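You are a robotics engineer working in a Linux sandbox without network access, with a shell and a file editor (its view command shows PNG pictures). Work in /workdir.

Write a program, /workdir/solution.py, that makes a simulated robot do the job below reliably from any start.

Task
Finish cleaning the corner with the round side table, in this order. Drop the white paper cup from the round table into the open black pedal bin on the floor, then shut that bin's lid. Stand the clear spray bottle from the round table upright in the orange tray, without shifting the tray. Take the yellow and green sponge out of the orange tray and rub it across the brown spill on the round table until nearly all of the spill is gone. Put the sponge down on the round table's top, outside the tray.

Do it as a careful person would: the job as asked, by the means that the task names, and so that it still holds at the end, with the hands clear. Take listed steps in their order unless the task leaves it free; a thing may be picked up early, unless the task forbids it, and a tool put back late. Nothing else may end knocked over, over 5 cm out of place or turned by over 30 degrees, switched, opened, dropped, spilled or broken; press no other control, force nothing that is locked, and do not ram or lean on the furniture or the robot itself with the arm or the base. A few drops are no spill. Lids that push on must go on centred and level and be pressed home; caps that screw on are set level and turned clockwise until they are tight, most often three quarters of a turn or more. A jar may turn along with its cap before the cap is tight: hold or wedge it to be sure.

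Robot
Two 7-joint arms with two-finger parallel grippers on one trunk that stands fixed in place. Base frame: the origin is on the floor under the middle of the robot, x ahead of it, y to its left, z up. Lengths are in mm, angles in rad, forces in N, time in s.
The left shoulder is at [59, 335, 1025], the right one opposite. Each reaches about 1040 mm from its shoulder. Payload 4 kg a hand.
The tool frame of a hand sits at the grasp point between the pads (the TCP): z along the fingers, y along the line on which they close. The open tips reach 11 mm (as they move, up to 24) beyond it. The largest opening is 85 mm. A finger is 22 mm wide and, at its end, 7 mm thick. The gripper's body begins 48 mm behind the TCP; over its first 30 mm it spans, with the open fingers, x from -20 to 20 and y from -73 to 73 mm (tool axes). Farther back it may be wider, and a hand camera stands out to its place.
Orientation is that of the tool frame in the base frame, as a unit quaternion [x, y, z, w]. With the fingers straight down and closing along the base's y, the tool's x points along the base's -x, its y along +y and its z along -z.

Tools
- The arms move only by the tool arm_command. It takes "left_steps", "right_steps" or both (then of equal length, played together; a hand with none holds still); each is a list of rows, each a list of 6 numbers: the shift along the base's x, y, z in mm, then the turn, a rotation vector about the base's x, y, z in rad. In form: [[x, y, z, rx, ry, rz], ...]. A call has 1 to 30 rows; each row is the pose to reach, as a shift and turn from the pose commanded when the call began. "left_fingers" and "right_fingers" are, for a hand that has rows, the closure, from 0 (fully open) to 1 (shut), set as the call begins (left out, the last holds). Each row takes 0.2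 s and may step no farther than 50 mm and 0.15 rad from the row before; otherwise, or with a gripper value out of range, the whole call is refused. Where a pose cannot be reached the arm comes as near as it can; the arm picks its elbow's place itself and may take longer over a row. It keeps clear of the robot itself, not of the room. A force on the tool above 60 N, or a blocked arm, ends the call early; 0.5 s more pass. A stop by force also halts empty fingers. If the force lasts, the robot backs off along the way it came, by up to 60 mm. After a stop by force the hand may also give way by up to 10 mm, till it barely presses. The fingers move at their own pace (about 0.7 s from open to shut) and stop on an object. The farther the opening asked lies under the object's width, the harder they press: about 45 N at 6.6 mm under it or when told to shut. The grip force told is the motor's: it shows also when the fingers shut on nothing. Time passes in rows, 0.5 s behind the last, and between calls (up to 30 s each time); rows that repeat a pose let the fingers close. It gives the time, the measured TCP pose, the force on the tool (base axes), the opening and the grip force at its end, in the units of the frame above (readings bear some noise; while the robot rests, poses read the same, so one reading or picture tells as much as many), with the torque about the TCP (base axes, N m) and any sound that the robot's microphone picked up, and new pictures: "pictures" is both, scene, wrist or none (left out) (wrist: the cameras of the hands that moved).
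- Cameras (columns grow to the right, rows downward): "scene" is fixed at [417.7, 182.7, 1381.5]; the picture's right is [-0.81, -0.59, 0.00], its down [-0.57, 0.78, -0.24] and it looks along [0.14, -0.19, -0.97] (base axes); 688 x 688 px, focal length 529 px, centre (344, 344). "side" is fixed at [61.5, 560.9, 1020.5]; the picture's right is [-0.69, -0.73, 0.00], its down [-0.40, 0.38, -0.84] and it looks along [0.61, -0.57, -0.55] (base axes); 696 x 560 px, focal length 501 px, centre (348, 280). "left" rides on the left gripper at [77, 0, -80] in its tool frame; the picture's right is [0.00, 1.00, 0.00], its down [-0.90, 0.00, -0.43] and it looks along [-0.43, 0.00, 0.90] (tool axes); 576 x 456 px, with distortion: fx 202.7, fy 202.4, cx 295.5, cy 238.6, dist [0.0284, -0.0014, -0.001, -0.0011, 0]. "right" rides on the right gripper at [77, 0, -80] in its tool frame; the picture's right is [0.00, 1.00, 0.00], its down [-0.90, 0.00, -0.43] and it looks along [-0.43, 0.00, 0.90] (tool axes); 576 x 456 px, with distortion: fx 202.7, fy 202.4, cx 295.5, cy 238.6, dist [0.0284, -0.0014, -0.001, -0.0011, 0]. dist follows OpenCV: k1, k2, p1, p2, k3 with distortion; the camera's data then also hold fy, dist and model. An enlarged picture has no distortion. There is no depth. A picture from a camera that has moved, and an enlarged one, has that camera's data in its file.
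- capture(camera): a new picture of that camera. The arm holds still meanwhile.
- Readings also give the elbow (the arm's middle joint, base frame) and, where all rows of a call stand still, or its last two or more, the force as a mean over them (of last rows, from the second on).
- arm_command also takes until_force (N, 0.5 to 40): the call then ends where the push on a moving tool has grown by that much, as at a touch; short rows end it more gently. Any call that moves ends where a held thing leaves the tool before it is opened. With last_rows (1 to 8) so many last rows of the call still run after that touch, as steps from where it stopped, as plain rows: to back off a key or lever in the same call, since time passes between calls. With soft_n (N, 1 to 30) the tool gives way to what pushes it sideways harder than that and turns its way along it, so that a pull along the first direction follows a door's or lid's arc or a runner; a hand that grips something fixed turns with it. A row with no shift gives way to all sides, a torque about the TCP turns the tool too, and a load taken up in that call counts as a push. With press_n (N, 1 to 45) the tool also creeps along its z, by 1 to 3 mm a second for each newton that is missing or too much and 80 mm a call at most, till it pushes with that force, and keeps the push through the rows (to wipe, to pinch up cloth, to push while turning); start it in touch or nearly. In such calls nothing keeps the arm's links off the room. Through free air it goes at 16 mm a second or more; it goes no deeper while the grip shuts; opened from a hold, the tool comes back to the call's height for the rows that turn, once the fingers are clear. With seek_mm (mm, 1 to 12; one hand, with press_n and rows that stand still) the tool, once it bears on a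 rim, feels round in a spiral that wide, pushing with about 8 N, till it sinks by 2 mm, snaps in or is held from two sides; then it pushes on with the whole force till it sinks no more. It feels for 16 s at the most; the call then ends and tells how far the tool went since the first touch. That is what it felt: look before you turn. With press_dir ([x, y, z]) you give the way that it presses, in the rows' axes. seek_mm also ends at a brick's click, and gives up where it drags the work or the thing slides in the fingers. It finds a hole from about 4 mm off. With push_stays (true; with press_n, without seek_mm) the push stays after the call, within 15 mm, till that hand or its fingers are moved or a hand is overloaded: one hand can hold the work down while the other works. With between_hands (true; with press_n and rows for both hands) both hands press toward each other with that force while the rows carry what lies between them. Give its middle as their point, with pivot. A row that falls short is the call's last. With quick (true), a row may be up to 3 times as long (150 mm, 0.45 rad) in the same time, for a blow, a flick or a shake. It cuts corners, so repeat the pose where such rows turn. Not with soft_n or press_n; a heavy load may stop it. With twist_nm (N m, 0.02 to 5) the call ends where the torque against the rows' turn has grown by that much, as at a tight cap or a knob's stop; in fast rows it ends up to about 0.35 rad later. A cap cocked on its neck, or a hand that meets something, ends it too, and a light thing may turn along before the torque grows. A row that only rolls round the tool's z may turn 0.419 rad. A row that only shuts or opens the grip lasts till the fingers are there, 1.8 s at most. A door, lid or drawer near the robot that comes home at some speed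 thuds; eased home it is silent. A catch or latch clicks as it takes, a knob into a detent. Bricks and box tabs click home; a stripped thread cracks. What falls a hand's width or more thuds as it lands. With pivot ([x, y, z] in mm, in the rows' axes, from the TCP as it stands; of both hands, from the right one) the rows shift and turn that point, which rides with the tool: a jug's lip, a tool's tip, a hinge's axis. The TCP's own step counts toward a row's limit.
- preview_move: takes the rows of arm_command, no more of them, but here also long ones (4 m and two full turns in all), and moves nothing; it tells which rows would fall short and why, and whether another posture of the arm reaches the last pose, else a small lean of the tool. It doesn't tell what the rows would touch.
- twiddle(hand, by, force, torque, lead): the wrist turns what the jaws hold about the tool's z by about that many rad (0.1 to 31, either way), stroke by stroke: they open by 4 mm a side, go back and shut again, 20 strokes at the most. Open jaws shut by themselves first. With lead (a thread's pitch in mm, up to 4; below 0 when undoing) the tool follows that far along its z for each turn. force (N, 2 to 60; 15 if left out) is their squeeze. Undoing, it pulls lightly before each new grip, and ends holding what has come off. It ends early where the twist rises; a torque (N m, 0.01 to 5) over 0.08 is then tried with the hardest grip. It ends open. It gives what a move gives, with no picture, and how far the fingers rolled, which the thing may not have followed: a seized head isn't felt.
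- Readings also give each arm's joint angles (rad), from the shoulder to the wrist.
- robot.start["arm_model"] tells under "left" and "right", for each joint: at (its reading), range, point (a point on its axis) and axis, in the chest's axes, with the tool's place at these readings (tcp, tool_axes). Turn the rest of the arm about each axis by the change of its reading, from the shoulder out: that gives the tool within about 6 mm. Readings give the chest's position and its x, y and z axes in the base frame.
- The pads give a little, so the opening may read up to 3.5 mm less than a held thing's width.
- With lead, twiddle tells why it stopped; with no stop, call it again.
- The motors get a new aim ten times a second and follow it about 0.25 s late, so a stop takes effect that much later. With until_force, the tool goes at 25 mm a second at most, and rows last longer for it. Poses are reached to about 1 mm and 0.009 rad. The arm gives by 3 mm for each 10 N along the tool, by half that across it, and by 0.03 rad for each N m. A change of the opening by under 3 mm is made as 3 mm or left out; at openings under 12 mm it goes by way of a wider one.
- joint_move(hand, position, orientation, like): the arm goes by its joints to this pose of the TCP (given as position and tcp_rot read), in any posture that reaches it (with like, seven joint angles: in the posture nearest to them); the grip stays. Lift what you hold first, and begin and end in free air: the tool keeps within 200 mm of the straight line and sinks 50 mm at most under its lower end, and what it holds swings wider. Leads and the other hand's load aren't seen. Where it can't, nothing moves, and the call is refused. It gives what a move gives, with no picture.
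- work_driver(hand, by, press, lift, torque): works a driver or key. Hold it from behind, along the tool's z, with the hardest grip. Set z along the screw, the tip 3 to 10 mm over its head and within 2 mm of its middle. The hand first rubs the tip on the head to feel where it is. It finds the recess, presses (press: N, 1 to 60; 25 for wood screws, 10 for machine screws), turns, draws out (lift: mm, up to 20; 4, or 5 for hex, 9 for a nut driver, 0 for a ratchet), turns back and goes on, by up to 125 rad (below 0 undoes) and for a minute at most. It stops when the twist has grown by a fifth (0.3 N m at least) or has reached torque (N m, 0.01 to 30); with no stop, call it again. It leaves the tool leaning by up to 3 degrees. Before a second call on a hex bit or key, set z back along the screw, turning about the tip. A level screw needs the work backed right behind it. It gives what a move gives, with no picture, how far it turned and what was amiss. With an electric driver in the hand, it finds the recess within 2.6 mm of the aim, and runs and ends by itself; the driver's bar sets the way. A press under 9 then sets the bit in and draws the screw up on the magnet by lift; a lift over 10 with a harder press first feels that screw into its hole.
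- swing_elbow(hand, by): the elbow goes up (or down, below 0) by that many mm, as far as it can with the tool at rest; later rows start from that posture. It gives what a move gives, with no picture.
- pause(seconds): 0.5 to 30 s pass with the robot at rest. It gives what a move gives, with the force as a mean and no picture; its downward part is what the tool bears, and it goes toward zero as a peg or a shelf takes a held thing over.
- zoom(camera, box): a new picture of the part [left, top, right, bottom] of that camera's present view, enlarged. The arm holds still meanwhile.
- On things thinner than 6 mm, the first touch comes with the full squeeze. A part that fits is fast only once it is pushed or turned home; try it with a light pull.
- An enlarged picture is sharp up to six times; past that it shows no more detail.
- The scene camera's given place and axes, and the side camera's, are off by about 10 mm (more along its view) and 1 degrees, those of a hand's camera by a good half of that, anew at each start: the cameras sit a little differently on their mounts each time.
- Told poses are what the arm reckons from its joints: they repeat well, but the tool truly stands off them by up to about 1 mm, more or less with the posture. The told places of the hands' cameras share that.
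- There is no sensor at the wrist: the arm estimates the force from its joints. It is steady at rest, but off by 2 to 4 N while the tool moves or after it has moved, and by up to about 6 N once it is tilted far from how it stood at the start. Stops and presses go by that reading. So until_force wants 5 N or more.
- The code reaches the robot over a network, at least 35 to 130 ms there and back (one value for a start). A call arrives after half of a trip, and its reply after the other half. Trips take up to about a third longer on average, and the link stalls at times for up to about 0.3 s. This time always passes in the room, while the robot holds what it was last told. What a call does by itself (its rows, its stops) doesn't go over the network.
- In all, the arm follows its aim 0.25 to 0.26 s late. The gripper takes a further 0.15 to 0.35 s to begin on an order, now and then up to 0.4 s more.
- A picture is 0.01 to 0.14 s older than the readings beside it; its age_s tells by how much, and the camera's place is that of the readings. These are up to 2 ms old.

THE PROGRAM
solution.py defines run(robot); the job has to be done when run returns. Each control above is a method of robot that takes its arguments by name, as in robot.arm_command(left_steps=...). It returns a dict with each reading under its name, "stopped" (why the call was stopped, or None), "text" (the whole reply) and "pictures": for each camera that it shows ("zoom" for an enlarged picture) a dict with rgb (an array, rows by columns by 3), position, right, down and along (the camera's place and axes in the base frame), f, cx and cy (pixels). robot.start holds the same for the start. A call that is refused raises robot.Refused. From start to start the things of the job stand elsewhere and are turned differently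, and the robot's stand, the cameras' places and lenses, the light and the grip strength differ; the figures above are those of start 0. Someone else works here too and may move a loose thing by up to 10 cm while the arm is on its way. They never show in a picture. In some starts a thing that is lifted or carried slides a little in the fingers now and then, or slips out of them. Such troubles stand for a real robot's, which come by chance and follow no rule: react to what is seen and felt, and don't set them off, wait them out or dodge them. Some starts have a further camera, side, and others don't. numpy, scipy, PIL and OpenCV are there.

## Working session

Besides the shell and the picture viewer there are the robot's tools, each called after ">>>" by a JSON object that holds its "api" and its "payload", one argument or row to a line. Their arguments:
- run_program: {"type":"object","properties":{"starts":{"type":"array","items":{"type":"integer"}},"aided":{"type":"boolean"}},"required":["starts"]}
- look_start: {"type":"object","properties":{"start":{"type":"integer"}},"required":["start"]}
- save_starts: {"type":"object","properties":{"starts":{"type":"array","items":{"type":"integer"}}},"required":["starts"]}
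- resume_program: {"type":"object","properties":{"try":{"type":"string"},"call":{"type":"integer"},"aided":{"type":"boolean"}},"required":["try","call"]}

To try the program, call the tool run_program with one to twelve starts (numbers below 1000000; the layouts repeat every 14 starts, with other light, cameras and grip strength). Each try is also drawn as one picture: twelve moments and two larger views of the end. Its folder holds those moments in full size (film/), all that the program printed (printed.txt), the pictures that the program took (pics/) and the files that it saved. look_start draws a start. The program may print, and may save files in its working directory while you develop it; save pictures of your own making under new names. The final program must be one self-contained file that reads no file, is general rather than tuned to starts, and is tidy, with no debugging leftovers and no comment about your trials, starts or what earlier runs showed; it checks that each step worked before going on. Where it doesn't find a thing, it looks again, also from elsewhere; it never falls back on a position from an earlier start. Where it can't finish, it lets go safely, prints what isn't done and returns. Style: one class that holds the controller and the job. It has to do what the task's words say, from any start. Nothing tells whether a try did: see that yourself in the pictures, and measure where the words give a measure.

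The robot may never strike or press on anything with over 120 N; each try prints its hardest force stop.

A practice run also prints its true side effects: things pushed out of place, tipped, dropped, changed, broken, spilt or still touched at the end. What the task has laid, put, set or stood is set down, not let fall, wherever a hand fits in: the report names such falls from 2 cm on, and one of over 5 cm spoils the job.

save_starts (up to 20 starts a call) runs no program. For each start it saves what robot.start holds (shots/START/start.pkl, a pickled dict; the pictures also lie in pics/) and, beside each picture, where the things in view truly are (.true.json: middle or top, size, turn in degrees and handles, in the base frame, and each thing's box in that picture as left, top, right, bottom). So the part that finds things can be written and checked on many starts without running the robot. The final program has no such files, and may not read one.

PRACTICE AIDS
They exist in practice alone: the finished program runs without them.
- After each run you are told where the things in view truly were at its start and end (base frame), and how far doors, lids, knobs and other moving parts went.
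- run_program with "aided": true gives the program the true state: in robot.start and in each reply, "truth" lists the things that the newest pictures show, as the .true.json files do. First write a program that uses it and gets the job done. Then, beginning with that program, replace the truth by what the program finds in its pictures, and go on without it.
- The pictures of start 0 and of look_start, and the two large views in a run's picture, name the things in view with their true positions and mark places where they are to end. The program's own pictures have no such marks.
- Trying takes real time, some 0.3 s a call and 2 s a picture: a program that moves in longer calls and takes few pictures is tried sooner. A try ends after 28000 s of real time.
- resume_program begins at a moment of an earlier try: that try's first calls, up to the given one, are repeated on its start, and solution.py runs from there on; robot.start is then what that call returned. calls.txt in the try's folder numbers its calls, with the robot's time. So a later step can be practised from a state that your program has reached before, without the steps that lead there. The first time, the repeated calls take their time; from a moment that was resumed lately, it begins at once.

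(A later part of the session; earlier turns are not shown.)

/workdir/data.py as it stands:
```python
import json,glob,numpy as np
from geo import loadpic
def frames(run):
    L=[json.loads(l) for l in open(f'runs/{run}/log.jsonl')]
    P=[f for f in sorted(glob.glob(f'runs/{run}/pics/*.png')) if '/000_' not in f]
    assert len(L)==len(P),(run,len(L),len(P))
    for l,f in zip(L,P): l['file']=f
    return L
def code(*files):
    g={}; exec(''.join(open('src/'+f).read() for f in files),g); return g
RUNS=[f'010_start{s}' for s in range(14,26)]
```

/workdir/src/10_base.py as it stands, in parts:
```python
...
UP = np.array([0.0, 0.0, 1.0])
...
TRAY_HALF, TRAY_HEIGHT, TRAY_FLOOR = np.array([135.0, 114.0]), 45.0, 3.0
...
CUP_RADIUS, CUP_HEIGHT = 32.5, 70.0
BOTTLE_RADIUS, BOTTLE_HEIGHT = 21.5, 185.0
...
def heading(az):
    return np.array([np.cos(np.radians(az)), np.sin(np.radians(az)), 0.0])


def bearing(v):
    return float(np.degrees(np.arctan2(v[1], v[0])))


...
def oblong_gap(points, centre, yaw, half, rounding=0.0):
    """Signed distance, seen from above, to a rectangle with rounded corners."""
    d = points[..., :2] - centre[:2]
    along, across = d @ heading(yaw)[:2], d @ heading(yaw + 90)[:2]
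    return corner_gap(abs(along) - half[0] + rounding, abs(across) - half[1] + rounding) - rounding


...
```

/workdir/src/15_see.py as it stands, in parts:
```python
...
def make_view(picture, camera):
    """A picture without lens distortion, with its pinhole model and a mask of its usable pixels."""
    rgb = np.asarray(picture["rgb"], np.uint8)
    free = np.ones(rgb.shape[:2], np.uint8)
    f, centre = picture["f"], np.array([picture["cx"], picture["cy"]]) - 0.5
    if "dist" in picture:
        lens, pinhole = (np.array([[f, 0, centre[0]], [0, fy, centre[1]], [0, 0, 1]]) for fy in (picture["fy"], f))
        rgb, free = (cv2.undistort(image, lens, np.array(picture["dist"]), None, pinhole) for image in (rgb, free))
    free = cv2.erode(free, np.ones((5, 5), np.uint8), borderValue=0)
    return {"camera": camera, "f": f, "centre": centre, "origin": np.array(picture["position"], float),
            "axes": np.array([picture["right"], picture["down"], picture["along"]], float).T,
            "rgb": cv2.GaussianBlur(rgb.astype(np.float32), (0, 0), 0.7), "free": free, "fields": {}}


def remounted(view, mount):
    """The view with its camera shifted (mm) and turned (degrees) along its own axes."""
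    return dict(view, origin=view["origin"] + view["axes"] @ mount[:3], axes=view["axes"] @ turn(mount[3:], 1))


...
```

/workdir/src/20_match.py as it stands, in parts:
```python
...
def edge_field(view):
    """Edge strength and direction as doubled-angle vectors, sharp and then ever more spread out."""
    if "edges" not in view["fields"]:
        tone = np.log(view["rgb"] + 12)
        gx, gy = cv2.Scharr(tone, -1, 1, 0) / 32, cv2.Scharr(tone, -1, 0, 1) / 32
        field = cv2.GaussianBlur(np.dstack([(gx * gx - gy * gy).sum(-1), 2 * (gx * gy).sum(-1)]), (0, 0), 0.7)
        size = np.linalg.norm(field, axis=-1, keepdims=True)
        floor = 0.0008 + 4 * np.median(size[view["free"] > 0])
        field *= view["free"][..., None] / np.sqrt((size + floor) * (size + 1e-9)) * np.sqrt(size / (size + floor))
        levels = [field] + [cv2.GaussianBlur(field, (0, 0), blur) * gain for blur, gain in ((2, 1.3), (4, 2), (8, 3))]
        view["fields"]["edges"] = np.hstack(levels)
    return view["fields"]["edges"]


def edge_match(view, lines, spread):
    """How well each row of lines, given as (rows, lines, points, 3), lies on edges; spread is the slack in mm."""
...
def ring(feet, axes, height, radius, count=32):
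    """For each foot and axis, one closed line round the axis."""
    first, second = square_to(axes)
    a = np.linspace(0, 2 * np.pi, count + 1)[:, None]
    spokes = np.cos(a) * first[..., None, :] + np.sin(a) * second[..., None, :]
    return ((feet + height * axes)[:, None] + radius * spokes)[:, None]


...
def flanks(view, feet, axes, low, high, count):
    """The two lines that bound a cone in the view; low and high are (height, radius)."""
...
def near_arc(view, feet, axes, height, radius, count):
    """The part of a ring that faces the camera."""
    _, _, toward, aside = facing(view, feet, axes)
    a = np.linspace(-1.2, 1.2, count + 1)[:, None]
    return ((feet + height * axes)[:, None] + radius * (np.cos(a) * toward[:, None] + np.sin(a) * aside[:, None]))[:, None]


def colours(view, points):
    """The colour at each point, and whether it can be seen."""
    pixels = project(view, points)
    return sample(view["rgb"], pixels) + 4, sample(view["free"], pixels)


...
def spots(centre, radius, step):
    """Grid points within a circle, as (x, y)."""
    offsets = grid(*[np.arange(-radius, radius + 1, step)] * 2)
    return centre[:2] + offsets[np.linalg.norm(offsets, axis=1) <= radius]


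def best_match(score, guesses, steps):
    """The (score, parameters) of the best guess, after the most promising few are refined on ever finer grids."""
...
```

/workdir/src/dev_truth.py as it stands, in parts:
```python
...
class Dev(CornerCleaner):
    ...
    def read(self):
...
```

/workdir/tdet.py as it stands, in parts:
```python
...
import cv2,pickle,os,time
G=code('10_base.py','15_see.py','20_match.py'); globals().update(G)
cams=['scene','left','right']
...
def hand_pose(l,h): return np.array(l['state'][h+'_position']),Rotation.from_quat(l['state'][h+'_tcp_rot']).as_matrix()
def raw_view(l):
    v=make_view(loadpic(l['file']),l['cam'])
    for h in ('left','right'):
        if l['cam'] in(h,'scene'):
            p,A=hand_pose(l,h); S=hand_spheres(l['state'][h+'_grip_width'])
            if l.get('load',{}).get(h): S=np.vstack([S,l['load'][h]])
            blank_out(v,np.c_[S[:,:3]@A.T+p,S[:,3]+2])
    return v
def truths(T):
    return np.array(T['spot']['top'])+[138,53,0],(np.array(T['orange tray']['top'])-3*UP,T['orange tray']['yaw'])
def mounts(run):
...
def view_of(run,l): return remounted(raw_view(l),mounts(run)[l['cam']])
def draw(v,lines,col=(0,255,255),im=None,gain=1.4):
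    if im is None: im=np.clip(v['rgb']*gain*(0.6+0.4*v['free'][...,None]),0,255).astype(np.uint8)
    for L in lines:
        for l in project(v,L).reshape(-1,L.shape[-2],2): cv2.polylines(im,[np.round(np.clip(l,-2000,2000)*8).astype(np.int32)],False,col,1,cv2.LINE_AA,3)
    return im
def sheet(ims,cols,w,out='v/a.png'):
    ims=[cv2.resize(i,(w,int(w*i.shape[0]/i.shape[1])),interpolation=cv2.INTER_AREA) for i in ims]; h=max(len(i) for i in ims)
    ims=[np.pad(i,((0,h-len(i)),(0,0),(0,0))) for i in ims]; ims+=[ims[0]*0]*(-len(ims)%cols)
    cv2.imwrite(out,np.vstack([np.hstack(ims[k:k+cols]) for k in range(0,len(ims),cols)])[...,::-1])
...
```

View /workdir/v/a.png

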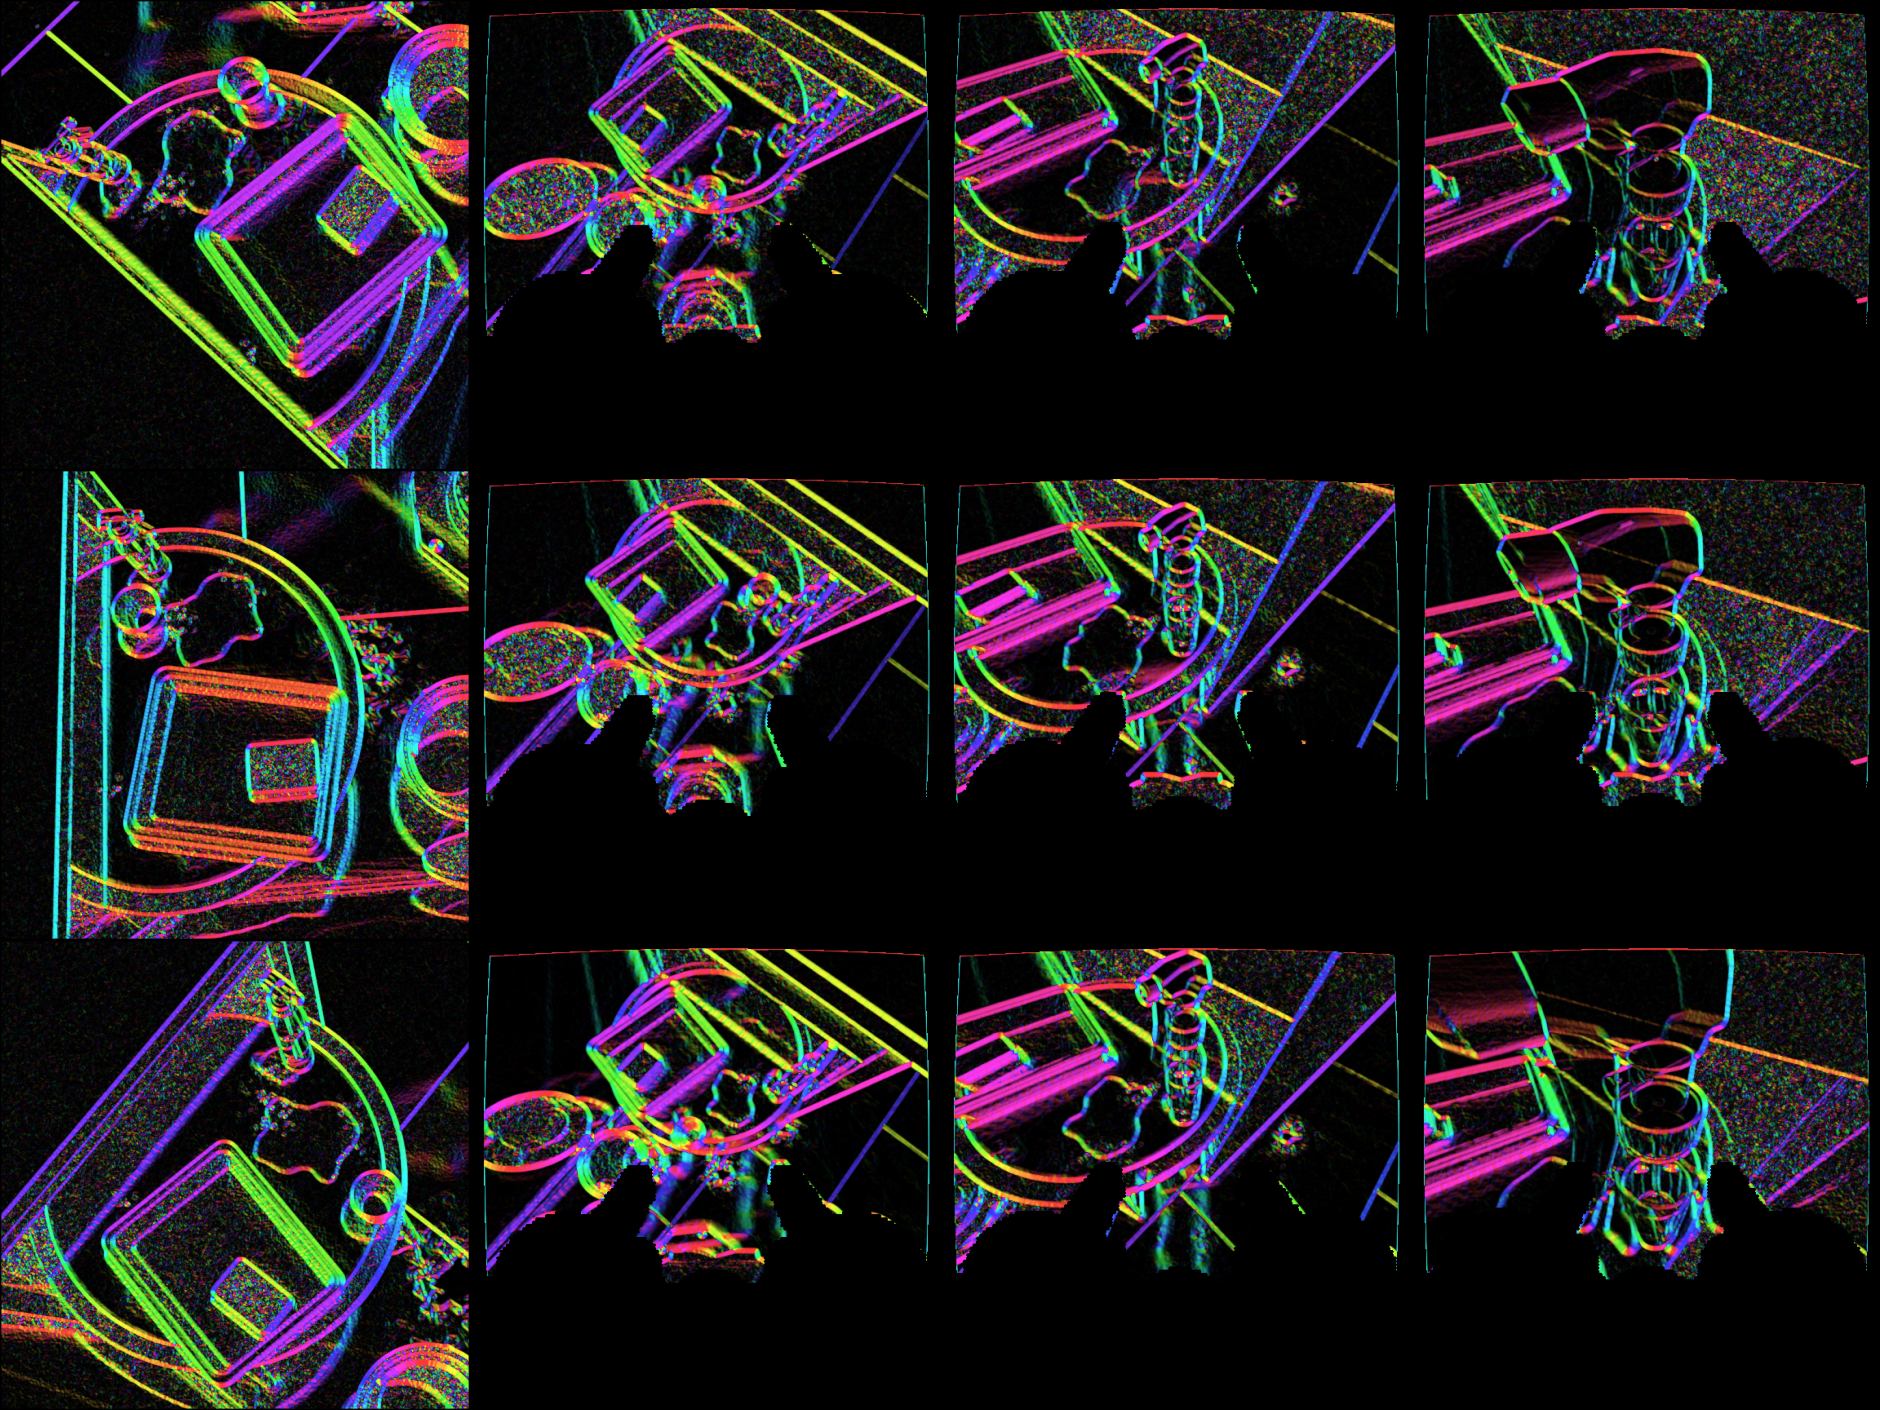

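```bash
cd /workdir; python3 - <<'E'
s=open('src/20_match.py').read()
s=s.replace('''field *= view["free"][..., None] / np.sqrt((size + floor) * (size + 1e-9)) * np.sqrt(size / (size + floor))''','''field *= view["free"][..., None] / (size + floor)''')
open('src/20_match.py','w').write(s)
s=open('src/15_see.py').read()
s=s.replace("np.ones((5, 5), np.uint8), borderValue=0","np.ones((11, 11), np.uint8), borderValue=0")
open('src/15_see.py','w').write(s)
E
cat > src/22_things.py <<'E'


def cup_match(view, feet, axes, spread):
    """The round rim with the brownish inside."""
    rim = edge_match(view, ring(feet, axes, CUP_HEIGHT - 1, CUP_RADIUS - 1), spread)
    return rim


def bottle_match(view, feet, axes, spread):
    """The body's flanks and foot, the collar and the pale head on it."""
    body = edge_match(view, flanks(view, feet, axes, (4, BOTTLE_RADIUS), (108, BOTTLE_RADIUS), 12), spread)
    foot = edge_match(view, near_arc(view, feet, axes, 1, BOTTLE_RADIUS - 1, 8), spread)
    collar = edge_match(view, flanks(view, feet, axes, (131, 15), (147, 15), 3), spread)
    top = edge_match(view, near_arc(view, feet, axes, 147, 14.5, 8), spread)
    low = edge_match(view, near_arc(view, feet, axes, 131, 15, 8), spread)
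    level = edge_match(view, ring(feet, axes, 87, 20, 16), spread)
    return 0.35 * body + 0.15 * foot + 0.15 * collar + 0.1 * top + 0.1 * low + 0.15 * level
E
sed -i "s/'20_match.py')/'20_match.py','22_things.py')/" tdet.py
cat > t3.py <<'E'
from tdet import *
import sys
what=sys.argv[1]; fn={'cup':cup_match,'bottle':bottle_match}[what]
ims=[]; R=[]
for run in RUNS:
    F=frames(run); table,tray=truths(F[0]['T']); row=[]
    for k,l in enumerate(F):
        if not(2<=k<6 or l['who'][1]=='find_'+what): continue
        t=l['T']['used paper cup' if what=='cup' else 'spray bottle']; tf=np.array(t['centre'])-(35 if what=='cup' else 72.5)*UP
        if tf[2]<500 or t['tilt']>5: continue
        v=view_of(run,l)
        def feet(xy):
            z=table[2]+TRAY_FLOOR*(oblong_gap(xy,*tray,TRAY_HALF)<0); return np.c_[xy,z]
        sc=lambda xy,s: fn(v,feet(xy),UP,s)
        g=spots(table,275,6); t0=time.time(); near=np.linalg.norm(g-tf[:2],axis=1)<25
        s,x=best_match(sc,g,(6,6)); dt=time.time()-t0
        s2,x2=best_match(sc,g[np.linalg.norm(g-tf[:2],axis=1)>36],(6,6)); e=x-tf[:2]
        row.append(f"{l['cam'][0]}{k}:{s:.2f}/{s2:.2f} e{np.linalg.norm(e):.0f}")
        if np.linalg.norm(e)>6: ims.append(draw(v,[ring(feet(x[None]),UP,69,32)] if what=='cup' else [flanks(v,feet(x[None]),UP,(0,21.5),(108,21.5),2),ring(feet(x[None]),UP,147,15)]))
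    print(run[-2:],' '.join(row),round(dt,2))
if ims: sheet(ims[:20],5,380)
E
python3 t3.py cup; python3 t3.py bottle
```

```text
14 l2:0.97/0.56 e1 l3:0.96/0.50 e1 r4:0.98/0.57 e2 r5:0.97/0.53 e1 s6:0.99/0.75 e1 r7:0.96/0.46 e0 r8:0.95/0.37 e0 r9:0.93/0.86 e1 r10:0.83/0.71 e0 0.05
15 l2:0.97/0.58 e1 l3:0.98/0.53 e2 r4:0.98/0.55 e3 r5:0.98/0.52 e2 s6:0.99/0.84 e3 r7:0.98/0.48 e3 r8:0.96/0.74 e3 r9:0.94/0.71 e3 r10:0.47/0.36 e3 0.05
16 l2:0.98/0.54 e2 l3:0.97/0.51 e2 r4:0.99/0.58 e1 r5:0.98/0.55 e1 s6:0.99/0.53 e1 r7:0.98/0.44 e1 r8:0.98/0.43 e1 r9:0.95/0.29 e2 r10:0.77/0.32 e1 0.04
17 l2:0.97/0.55 e3 l3:0.95/0.53 e1 r4:0.98/0.57 e1 r5:0.98/0.52 e0 s6:0.99/0.71 e1 r7:0.97/0.46 e1 r8:0.96/0.84 e1 r9:0.95/0.78 e1 r10:0.63/0.37 e1 0.04
18 l2:0.98/0.56 e3 l3:0.97/0.53 e3 r4:0.98/0.58 e3 r5:0.98/0.53 e2 s6:0.99/0.69 e3 r7:0.98/0.49 e4 r8:0.97/0.38 e5 r9:0.95/0.86 e4 r10:0.81/0.63 e4 0.04
19 l2:0.96/0.55 e1 l3:0.96/0.53 e1 r4:0.98/0.55 e1 r5:0.98/0.52 e1 s6:0.99/0.54 e1 r7:0.98/0.47 e2 r8:0.92/0.74 e3 r9:0.97/0.49 e2 r10:0.97/0.60 e3 r11:0.96/0.53 e2 r12:0.56/0.36 e2 0.04
20 l2:0.98/0.69 e1 l3:0.97/0.52 e2 r4:0.98/0.55 e3 r5:0.98/0.52 e2 s6:0.99/0.79 e3 r7:0.97/0.45 e4 r8:0.96/0.55 e3 r9:0.96/0.72 e3 r10:0.85/0.67 e3 0.04
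21 l2:0.98/0.60 e0 l3:0.98/0.52 e1 r4:0.98/0.54 e2 r5:0.99/0.53 e0 s6:0.98/0.60 e1 r7:0.98/0.49 e1 r8:0.97/0.38 e1 r9:0.96/0.80 e1 r10:0.85/0.57 e1 0.04
22 l2:0.98/0.54 e3 l3:0.96/0.52 e2 r4:0.99/0.57 e1 r5:0.99/0.52 e2 s6:0.99/0.69 e1 r7:0.98/0.47 e0 r8:0.98/0.39 e1 r9:0.96/0.77 e0 r10:0.73/0.46 e1 s11:0.98/0.65 e1 r12:0.98/0.47 e1 r13:0.96/0.38 e1 r14:0.95/0.81 e1 r15:0.79/0.56 e1 0.04
23 l2:0.98/0.62 e4 l3:0.99/0.54 e4 r4:0.98/0.56 e2 r5:0.97/0.53 e4 s6:0.99/0.67 e4 r7:0.96/0.46 e2 r8:0.96/0.38 e2 r9:0.94/0.72 e3 r10:0.86/0.67 e3 0.04
24 l2:0.96/0.57 e2 l3:0.97/0.53 e2 r4:0.97/0.56 e3 r5:0.97/0.52 e2 s6:0.99/0.56 e3 r7:0.97/0.46 e4 r8:0.95/0.73 e5 r9:0.95/0.71 e4 r10:0.75/0.45 e4 s11:0.98/0.56 e3 r12:0.95/0.39 e4 r13:0.94/0.77 e4 r14:0.93/0.76 e3 r15:0.76/0.48 e3 s16:0.98/0.55 e3 r17:0.95/0.40 e5 r18:0.92/0.36 e4 r19:0.93/0.84 e4 r20:0.73/0.48 e4 0.05
25 l2:0.98/0.59 e1 l3:0.98/0.53 e1 r4:0.97/0.57 e2 r5:0.97/0.52 e1 s6:0.98/0.44 e1 r7:0.97/0.45 e2 r8:0.95/0.38 e3 r9:0.94/0.87 e2 r10:0.87/0.72 e2 0.04
14 l2:0.68/0.44 e2 l3:0.70/0.70 e234 r4:0.66/0.54 e15 r5:0.80/0.80 e236 s16:0.78/0.49 e2 r17:0.68/0.39 e1 r18:0.66/0.34 e1 r19:0.58/0.44 e1 r20:0.60/0.29 e0 r22:0.63/0.29 e1 0.08
15 l2:0.70/0.51 e2 l3:0.70/0.70 e216 r4:0.68/0.52 e16 r5:0.72/0.72 e222 s16:0.74/0.61 e3 r17:0.77/0.36 e2 r18:0.72/0.46 e3 r19:0.61/0.35 e2 r20:0.62/0.30 e2 r22:0.79/0.29 e3 0.08
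16 l2:0.70/0.53 e3 l3:0.65/0.50 e2 r4:0.66/0.56 e1 r5:0.70/0.42 e1 s16:0.70/0.56 e1 r17:0.78/0.31 e1 r18:0.75/0.39 e1 r19:0.68/0.45 e0 r20:0.68/0.32 e0 r22:0.71/0.32 e1 0.08
17 l2:0.68/0.48 e4 l3:0.62/0.56 e2 r4:0.63/0.47 e1 r5:0.79/0.79 e234 s16:0.79/0.42 e1 r17:0.77/0.32 e1 r18:0.69/0.48 e2 r19:0.65/0.35 e1 r20:0.67/0.32 e1 r22:0.73/0.32 e2 0.08
18 l2:0.72/0.53 e2 l3:0.63/0.63 e0 r4:0.68/0.59 e15 r5:0.82/0.82 e253 s16:0.68/0.36 e1 r17:0.75/0.34 e5 r18:0.70/0.42 e6 r19:0.57/0.48 e5 r20:0.56/0.32 e5 r22:0.77/0.38 e5 0.08
19 l2:0.65/0.42 e2 l3:0.72/0.72 e239 r4:0.66/0.48 e24 r5:0.80/0.80 e242 s18:0.74/0.32 e0 r19:0.75/0.33 e2 r20:0.64/0.56 e2 r21:0.62/0.32 e2 r22:0.63/0.32 e2 r24:0.78/0.33 e3 0.08
20 l2:0.70/0.48 e1 l3:0.74/0.74 e225 r4:0.61/0.58 e1 r5:0.73/0.73 e222 s16:0.73/0.47 e2 r17:0.70/0.36 e3 r18:0.68/0.45 e3 r19:0.68/0.51 e3 r20:0.71/0.36 e3 r22:0.82/0.52 e4 0.08
21 l2:0.73/0.43 e1 l3:0.75/0.75 e230 r4:0.57/0.50 e18 r5:0.71/0.67 e2 s16:0.76/0.31 e3 r17:0.76/0.35 e1 r18:0.69/0.41 e1 r19:0.61/0.47 e1 r20:0.63/0.33 e0 r22:0.73/0.32 e1 0.08
22 l2:0.70/0.51 e3 l3:0.78/0.78 e225 r4:0.66/0.51 e1 r5:0.77/0.77 e236 s20:0.58/0.44 e1 r21:0.81/0.34 e1 r22:0.75/0.55 e0 r23:0.68/0.35 e2 r24:0.71/0.45 e1 r26:0.76/0.29 e1 0.09
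23 l2:0.74/0.51 e5 l3:0.73/0.73 e204 r4:0.67/0.55 e15 r5:0.66/0.66 e3 s16:0.70/0.42 e3 r17:0.69/0.36 e2 r18:0.65/0.41 e2 r19:0.58/0.42 e2 r20:0.54/0.30 e2 r22:0.66/0.30 e3 0.08
24 l2:0.69/0.51 e3 l3:0.77/0.77 e208 r4:0.60/0.51 e4 r5:0.76/0.76 e209 s26:0.67/0.38 e1 r27:0.67/0.39 e6 r28:0.61/0.34 e5 r29:0.53/0.45 e4 r30:0.57/0.33 e3 r32:0.71/0.37 e6 0.08
25 l2:0.72/0.46 e2 l3:0.82/0.82 e240 r4:0.63/0.51 e16 r5:0.83/0.83 e236 s16:0.77/0.30 e0 r17:0.71/0.33 e2 r18:0.65/0.38 e2 r19:0.57/0.48 e3 r20:0.55/0.45 e3 r22:0.75/0.28 e3 0.08
```

```bash
cd /workdir; cat > t4.py <<'E'
from tdet import *
for run in RUNS:
    F=frames(run); table,tray=truths(F[0]['T']); row=[]
    for what,fn in (('cup',cup_match),('bottle',bottle_match)):
      for l in [l for l in F if l['who'][1]=='find_'+what and l['cam']!='scene'][1:4]:
        t=l['T']['used paper cup' if what=='cup' else 'spray bottle']; tf=np.array(t['centre'])-(35 if what=='cup' else 72.5)*UP
        v=view_of(run,l); sc=lambda xy,s: fn(v,np.c_[xy,np.full(len(xy),521.)],UP,s)
        s,x=best_match(sc,spots(tf,20,4),(4,4)); p,A=hand_pose(l,l['cam']); az=bearing(A[:,2]); e=np.r_[x-tf[:2],0]
        row.append(f"({e@heading(az):4.1f},{e@heading(az+90):4.1f})")
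    print(run[-2:],' '.join(row),mounts(run)['right'].round(1))
ims=[]
for run in RUNS[::2]:
    F=frames(run)
    for l in F[2:6:3]:
        v=raw_view(l); p,A=hand_pose(l,l['cam']); w=remounted(v,mounts(run)[l['cam']])
        L=[np.array([[(-11,s*42.5,-25),(-11,s*42.5,11),(11,s*42.5,11),(11,s*42.5,-25)],[(11,s*42.5,11),(11,s*49.5,11),(11,s*49.5,0),(11,s*49.5,-5)]])@A.T+p for s in(-1,1)]
        im=np.clip(255*(v['rgb']/255)**0.6,0,255).astype(np.uint8)
        im=cv2.resize(im,None,fx=3,fy=3,interpolation=cv2.INTER_CUBIC); w=dict(w,f=w['f']*3,centre=w['centre']*3+1)
        ims.append(draw(w,L,im=im)[720:1080,480:1300])
sheet(ims,3,620)
E
python3 t4.py
```

```text
14 (-0.1,-0.3) ( 0.1,-0.5) (-0.3,-0.1) ( 0.2,-0.6) ( 0.2,-0.6) ( 0.0,-0.6) [-1.7 -2.6 -8.2 -0.   0.2  0.1]
15 ( 1.7, 2.4) ( 1.3, 2.5) ( 1.5, 2.4) ( 2.2, 1.7) ( 2.0, 1.6) ( 1.0, 1.2) [-0.9 -3.6 14.   0.2 -0.6 -0. ]
16 ( 1.2,-0.7) ( 1.5,-0.2) ( 0.5, 0.1) ( 0.6, 0.0) ( 0.2, 0.2) (-0.4,-0.0) [  0.3   1.2 -10.2   0.3  -0.4   0.5]
17 ( 1.2, 0.2) ( 0.7, 0.1) ( 1.0, 0.3) ( 1.2,-1.0) ( 0.6,-0.2) ( 1.0,-1.0) [ 3.  -6.7 12.7  0.2 -0.3 -0.3]
18 ( 3.9,-2.2) ( 3.6,-2.2) ( 3.4,-2.4) ( 4.8,-2.8) ( 4.2,-3.0) ( 3.8,-3.4) [-0.6 -4.3  5.1  0.  -0.4  0.2]
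19 ( 2.3,-1.7) ( 2.0,-1.0) ( 2.0,-1.6) ( 1.0,-2.2) ( 0.6,-2.2) ( 0.4,-2.2) [ 1.9 -7.5 11.4  0.2 -0.4 -0. ]
20 ( 3.2, 1.1) ( 3.2, 1.4) ( 3.2, 1.2) ( 2.8, 1.6) ( 2.4, 2.2) ( 2.2, 1.2) [  3.4  -9.3 -13.6  -0.   -0.2  -0.3]
21 ( 1.2,-0.0) ( 1.0, 0.5) ( 0.7,-0.3) ( 1.2,-0.2) ( 1.2,-0.6) ( 0.2,-0.6) [-3.7 -3.   0.2  0.2 -0.3 -0.3]
22 (-0.3,-0.8) (-0.5,-0.2) (-0.7,-0.8) (-0.2,-0.2) (-1.6, 0.4) (-0.8,-0.0) [ 3.  -1.1  4.4  0.4 -0.4 -0.4]
23 ( 1.5,-2.1) ( 1.8,-2.2) ( 1.1,-2.9) ( 1.4,-1.6) ( 1.2,-2.0) ( 1.2,-1.8) [-2.2 -1.5 -3.6  0.5  0.2 -0.1]
24 ( 4.4,-0.9) ( 3.9,-0.9) ( 3.2,-1.2) ( 4.8,-1.0) ( 4.4,-1.2) ( 2.8,-1.2) [ 0.6 -3.2  7.3 -0.2 -0.1  0.2]
25 ( 2.6,-1.1) ( 2.3,-0.8) ( 1.7,-1.1) ( 2.0,-1.4) ( 2.4,-1.9) ( 2.0,-2.2) [ 1.  -3.  -7.   0.  -0.1 -0.1]
```

View /workdir/v/a.png

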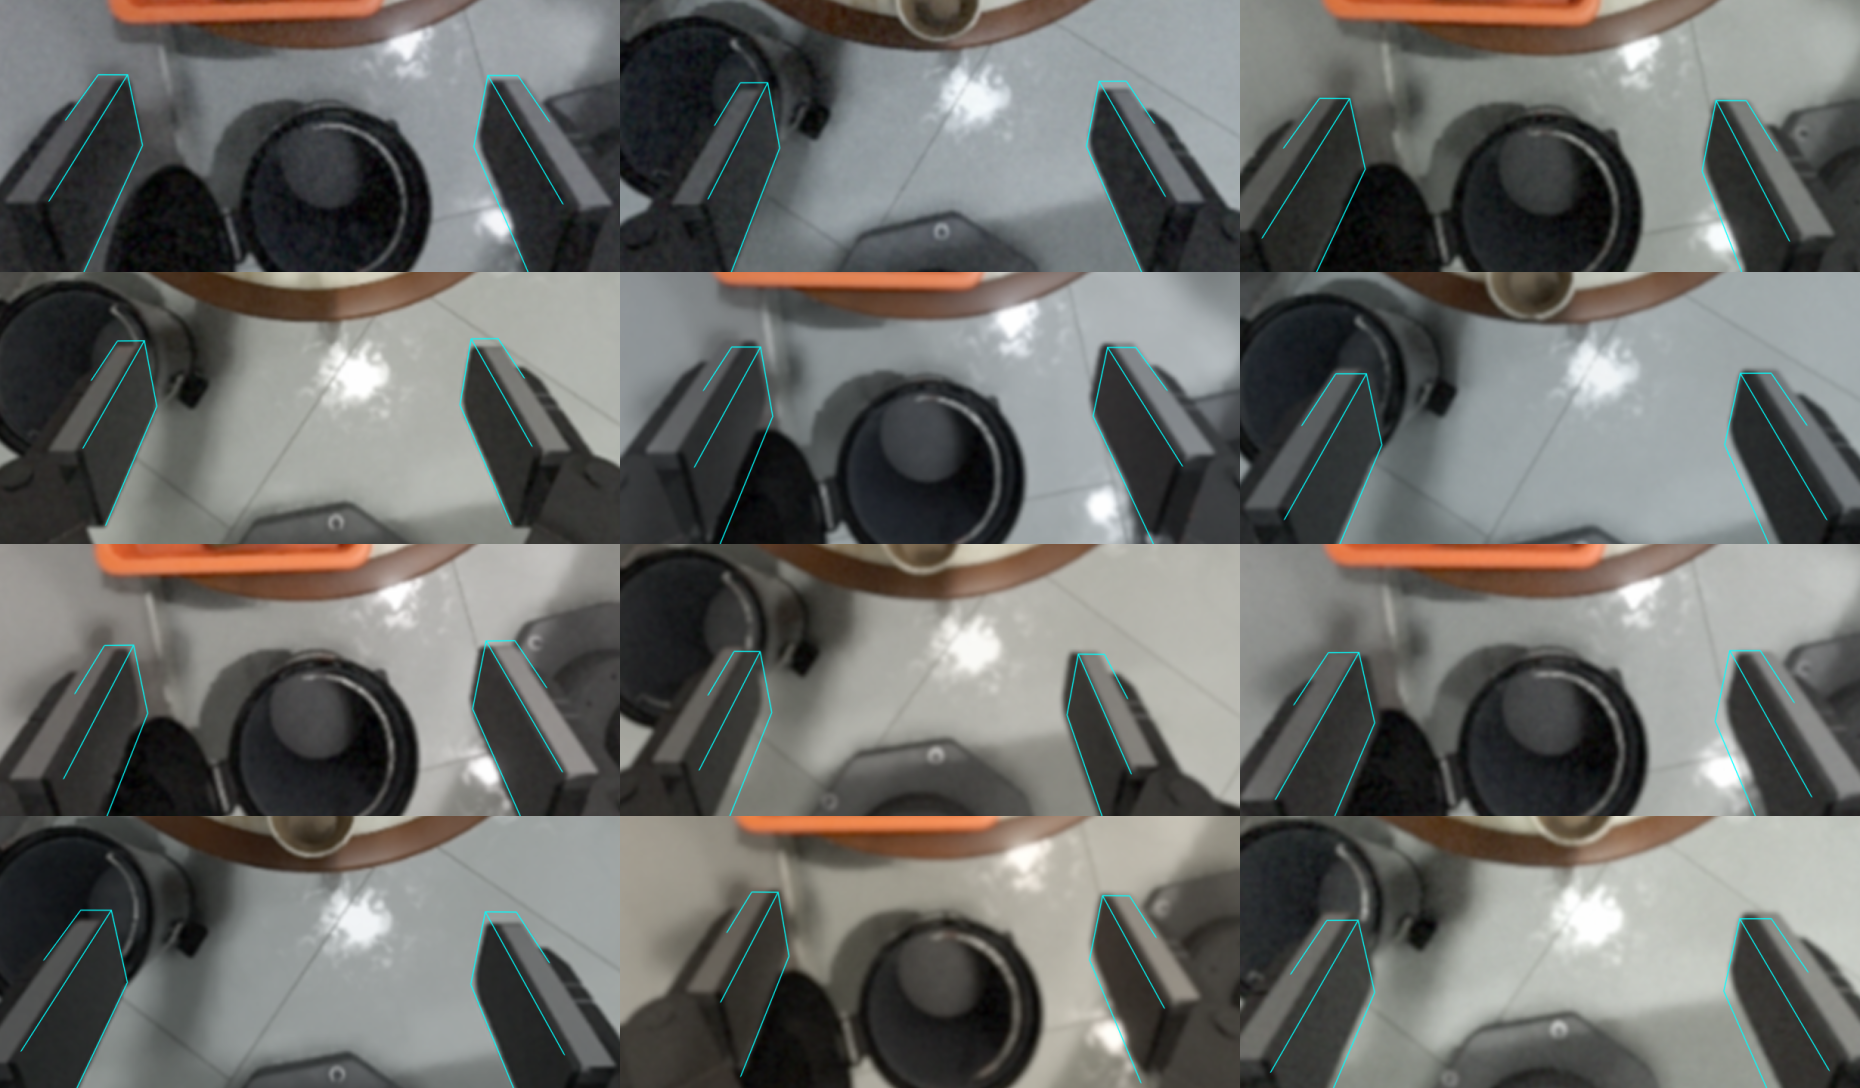

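```bash
cd /workdir; cat > t5.py <<'E'
from tdet import *
# colour statistics at true places
for what in ('cup','bottle'):
  for run in RUNS:
    F=frames(run); row=[]
    for k,l in enumerate(F):
        if not(k in(2,5) or l['who'][1]=='find_'+what) or len(row)>7: continue
        t=l['T']['used paper cup' if what=='cup' else 'spray bottle']; tf=np.array(t['centre'])-(35 if what=='cup' else 72.5)*UP
        v=view_of(run,l)
        if what=='cup':
            c,u=colours(v,ring(tf[None],UP,69,24,16)[0,0]); c=np.median(c[u>0.5],0)
        else:
            c,u=colours(v,tf+np.array([135,140,145,152,160,166,172])[:,None]*UP); c=np.median(c[u>0.5],0) if u.max()>0.5 else np.ones(3)
        row.append(f"{c[1]:3.0f} {c[0]/c[1]:.2f} {c[2]/c[1]:.2f}|")
    print(what,run[-2:],' '.join(row))
E
python3 t5.py
```

```text
cup 14  34 1.33 0.64|  36 1.26 0.71|  37 1.28 0.67|  34 1.23 0.71|  20 1.20 0.67|  23 1.20 0.68|  19 1.18 0.68|
cup 15  34 1.33 0.66|  58 1.27 0.67|  37 1.37 0.62|  32 1.25 0.69|  23 1.25 0.63|  25 1.25 0.67|  19 1.28 0.64|
cup 16  44 1.20 0.65|  52 1.28 0.62|  41 1.35 0.64|  52 1.33 0.64|  47 1.31 0.65|  34 1.30 0.65|  18 1.46 0.49|
cup 17  38 1.33 0.61|  37 1.35 0.60|  42 1.36 0.60|  37 1.31 0.61|  32 1.29 0.60|  24 1.33 0.58|  20 1.32 0.55|
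cup 18  47 1.25 0.68|  35 1.21 0.70|  45 1.30 0.68|  34 1.21 0.70|  29 1.20 0.69|  26 1.27 0.68|  23 1.20 0.66|
cup 19  24 1.45 0.56|  40 1.26 0.67|  59 1.32 0.67|  25 1.25 0.63|  50 1.23 0.69|  33 1.22 0.70|  29 1.22 0.66|  28 1.25 0.64|
cup 20  42 1.40 0.61|  46 1.36 0.60|  45 1.39 0.60|  25 1.36 0.59|  22 1.32 0.58|  25 1.27 0.61|  21 1.36 0.61|
cup 21  38 1.41 0.58|  49 1.34 0.62|  54 1.31 0.67|  26 1.30 0.62|  22 1.31 0.61|  19 1.35 0.61|  20 1.31 0.61|
cup 22  47 1.28 0.66|  38 1.27 0.68|  35 1.27 0.66|  38 1.26 0.67|  25 1.25 0.67|  21 1.26 0.62|  18 1.26 0.61|  36 1.26 0.68|
cup 23  49 1.44 0.59|  47 1.43 0.61|  42 1.45 0.59|  24 1.29 0.55|  21 1.47 0.56|  24 1.39 0.57|  20 1.44 0.55|
cup 24  50 1.39 0.58|  52 1.30 0.68|  68 1.30 0.63|  34 1.23 0.63|  33 1.25 0.61|  35 1.23 0.64|  27 1.25 0.59|  67 1.29 0.60|
cup 25  33 1.38 0.54|  32 1.30 0.63|  44 1.32 0.61|  18 1.31 0.59|  20 1.31 0.64|  22 1.25 0.56|  20 1.32 0.59|
bottle 14 124 0.95 1.06| 116 0.92 1.04| 118 0.96 1.04| 134 0.92 1.05| 123 0.93 1.05| 129 0.94 1.04| 138 0.93 1.06| 125 0.93 1.05|
bottle 15 119 0.98 1.00| 142 0.97 1.00| 125 0.98 0.98| 141 0.96 1.01| 139 0.95 1.01| 140 0.96 1.02| 150 0.96 1.01| 123 0.98 1.00|
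bottle 16 129 0.95 0.96| 131 0.98 0.95| 117 1.01 0.94| 127 0.98 0.96| 131 0.98 0.96| 139 0.97 0.95| 153 0.99 0.96| 130 0.98 0.96|
bottle 17 106 0.99 0.94| 130 1.00 0.90| 128 1.03 0.91| 150 0.99 0.92| 145 0.99 0.92| 141 0.99 0.92| 140 1.00 0.93| 130 0.99 0.92|
bottle 18 130 0.94 1.04| 113 0.93 1.02| 129 0.97 1.00| 117 0.91 1.03| 119 0.91 1.03| 143 0.92 1.02| 130 0.92 1.03| 124 0.99 1.02|
bottle 19  85 1.01 0.98| 135 0.96 1.00| 167 1.00 1.01| 154 0.95 1.01| 153 0.95 1.01| 165 0.96 1.00| 179 0.95 1.01| 156 0.95 1.01|
bottle 20 130 1.01 0.98| 145 1.05 0.95| 144 0.99 0.98| 132 1.01 0.95| 139 1.00 0.95| 143 1.00 0.94| 141 1.01 0.95| 132 1.02 0.94|
bottle 21 130 1.03 0.96| 121 0.99 0.98| 133 0.99 0.97| 136 0.99 0.98| 134 0.99 0.98| 133 0.99 0.98| 135 0.99 0.98| 129 0.99 0.98|
bottle 22 137 0.98 0.98| 110 0.96 0.99| 115 0.96 0.98| 129 0.95 1.00| 134 0.95 1.01| 115 0.95 1.00| 132 0.95 1.01| 113 0.96 1.01|
bottle 23 148 1.04 0.95| 117 1.07 0.92| 133 1.02 0.94| 132 1.05 0.93| 139 1.04 0.93| 135 1.05 0.94| 141 1.05 0.93| 130 1.06 0.93|
bottle 24 130 1.04 0.91| 182 0.99 0.93| 168 1.01 0.93| 155 0.97 0.95| 153 0.96 0.93| 174 0.98 0.94| 181 0.97 0.96| 139 1.06 0.92|
bottle 25 113 1.01 0.94| 110 0.98 0.94| 103 0.97 0.94| 124 0.96 0.96| 126 0.98 0.96| 122 0.97 0.96| 122 0.98 0.95| 116 0.98 0.96|
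```

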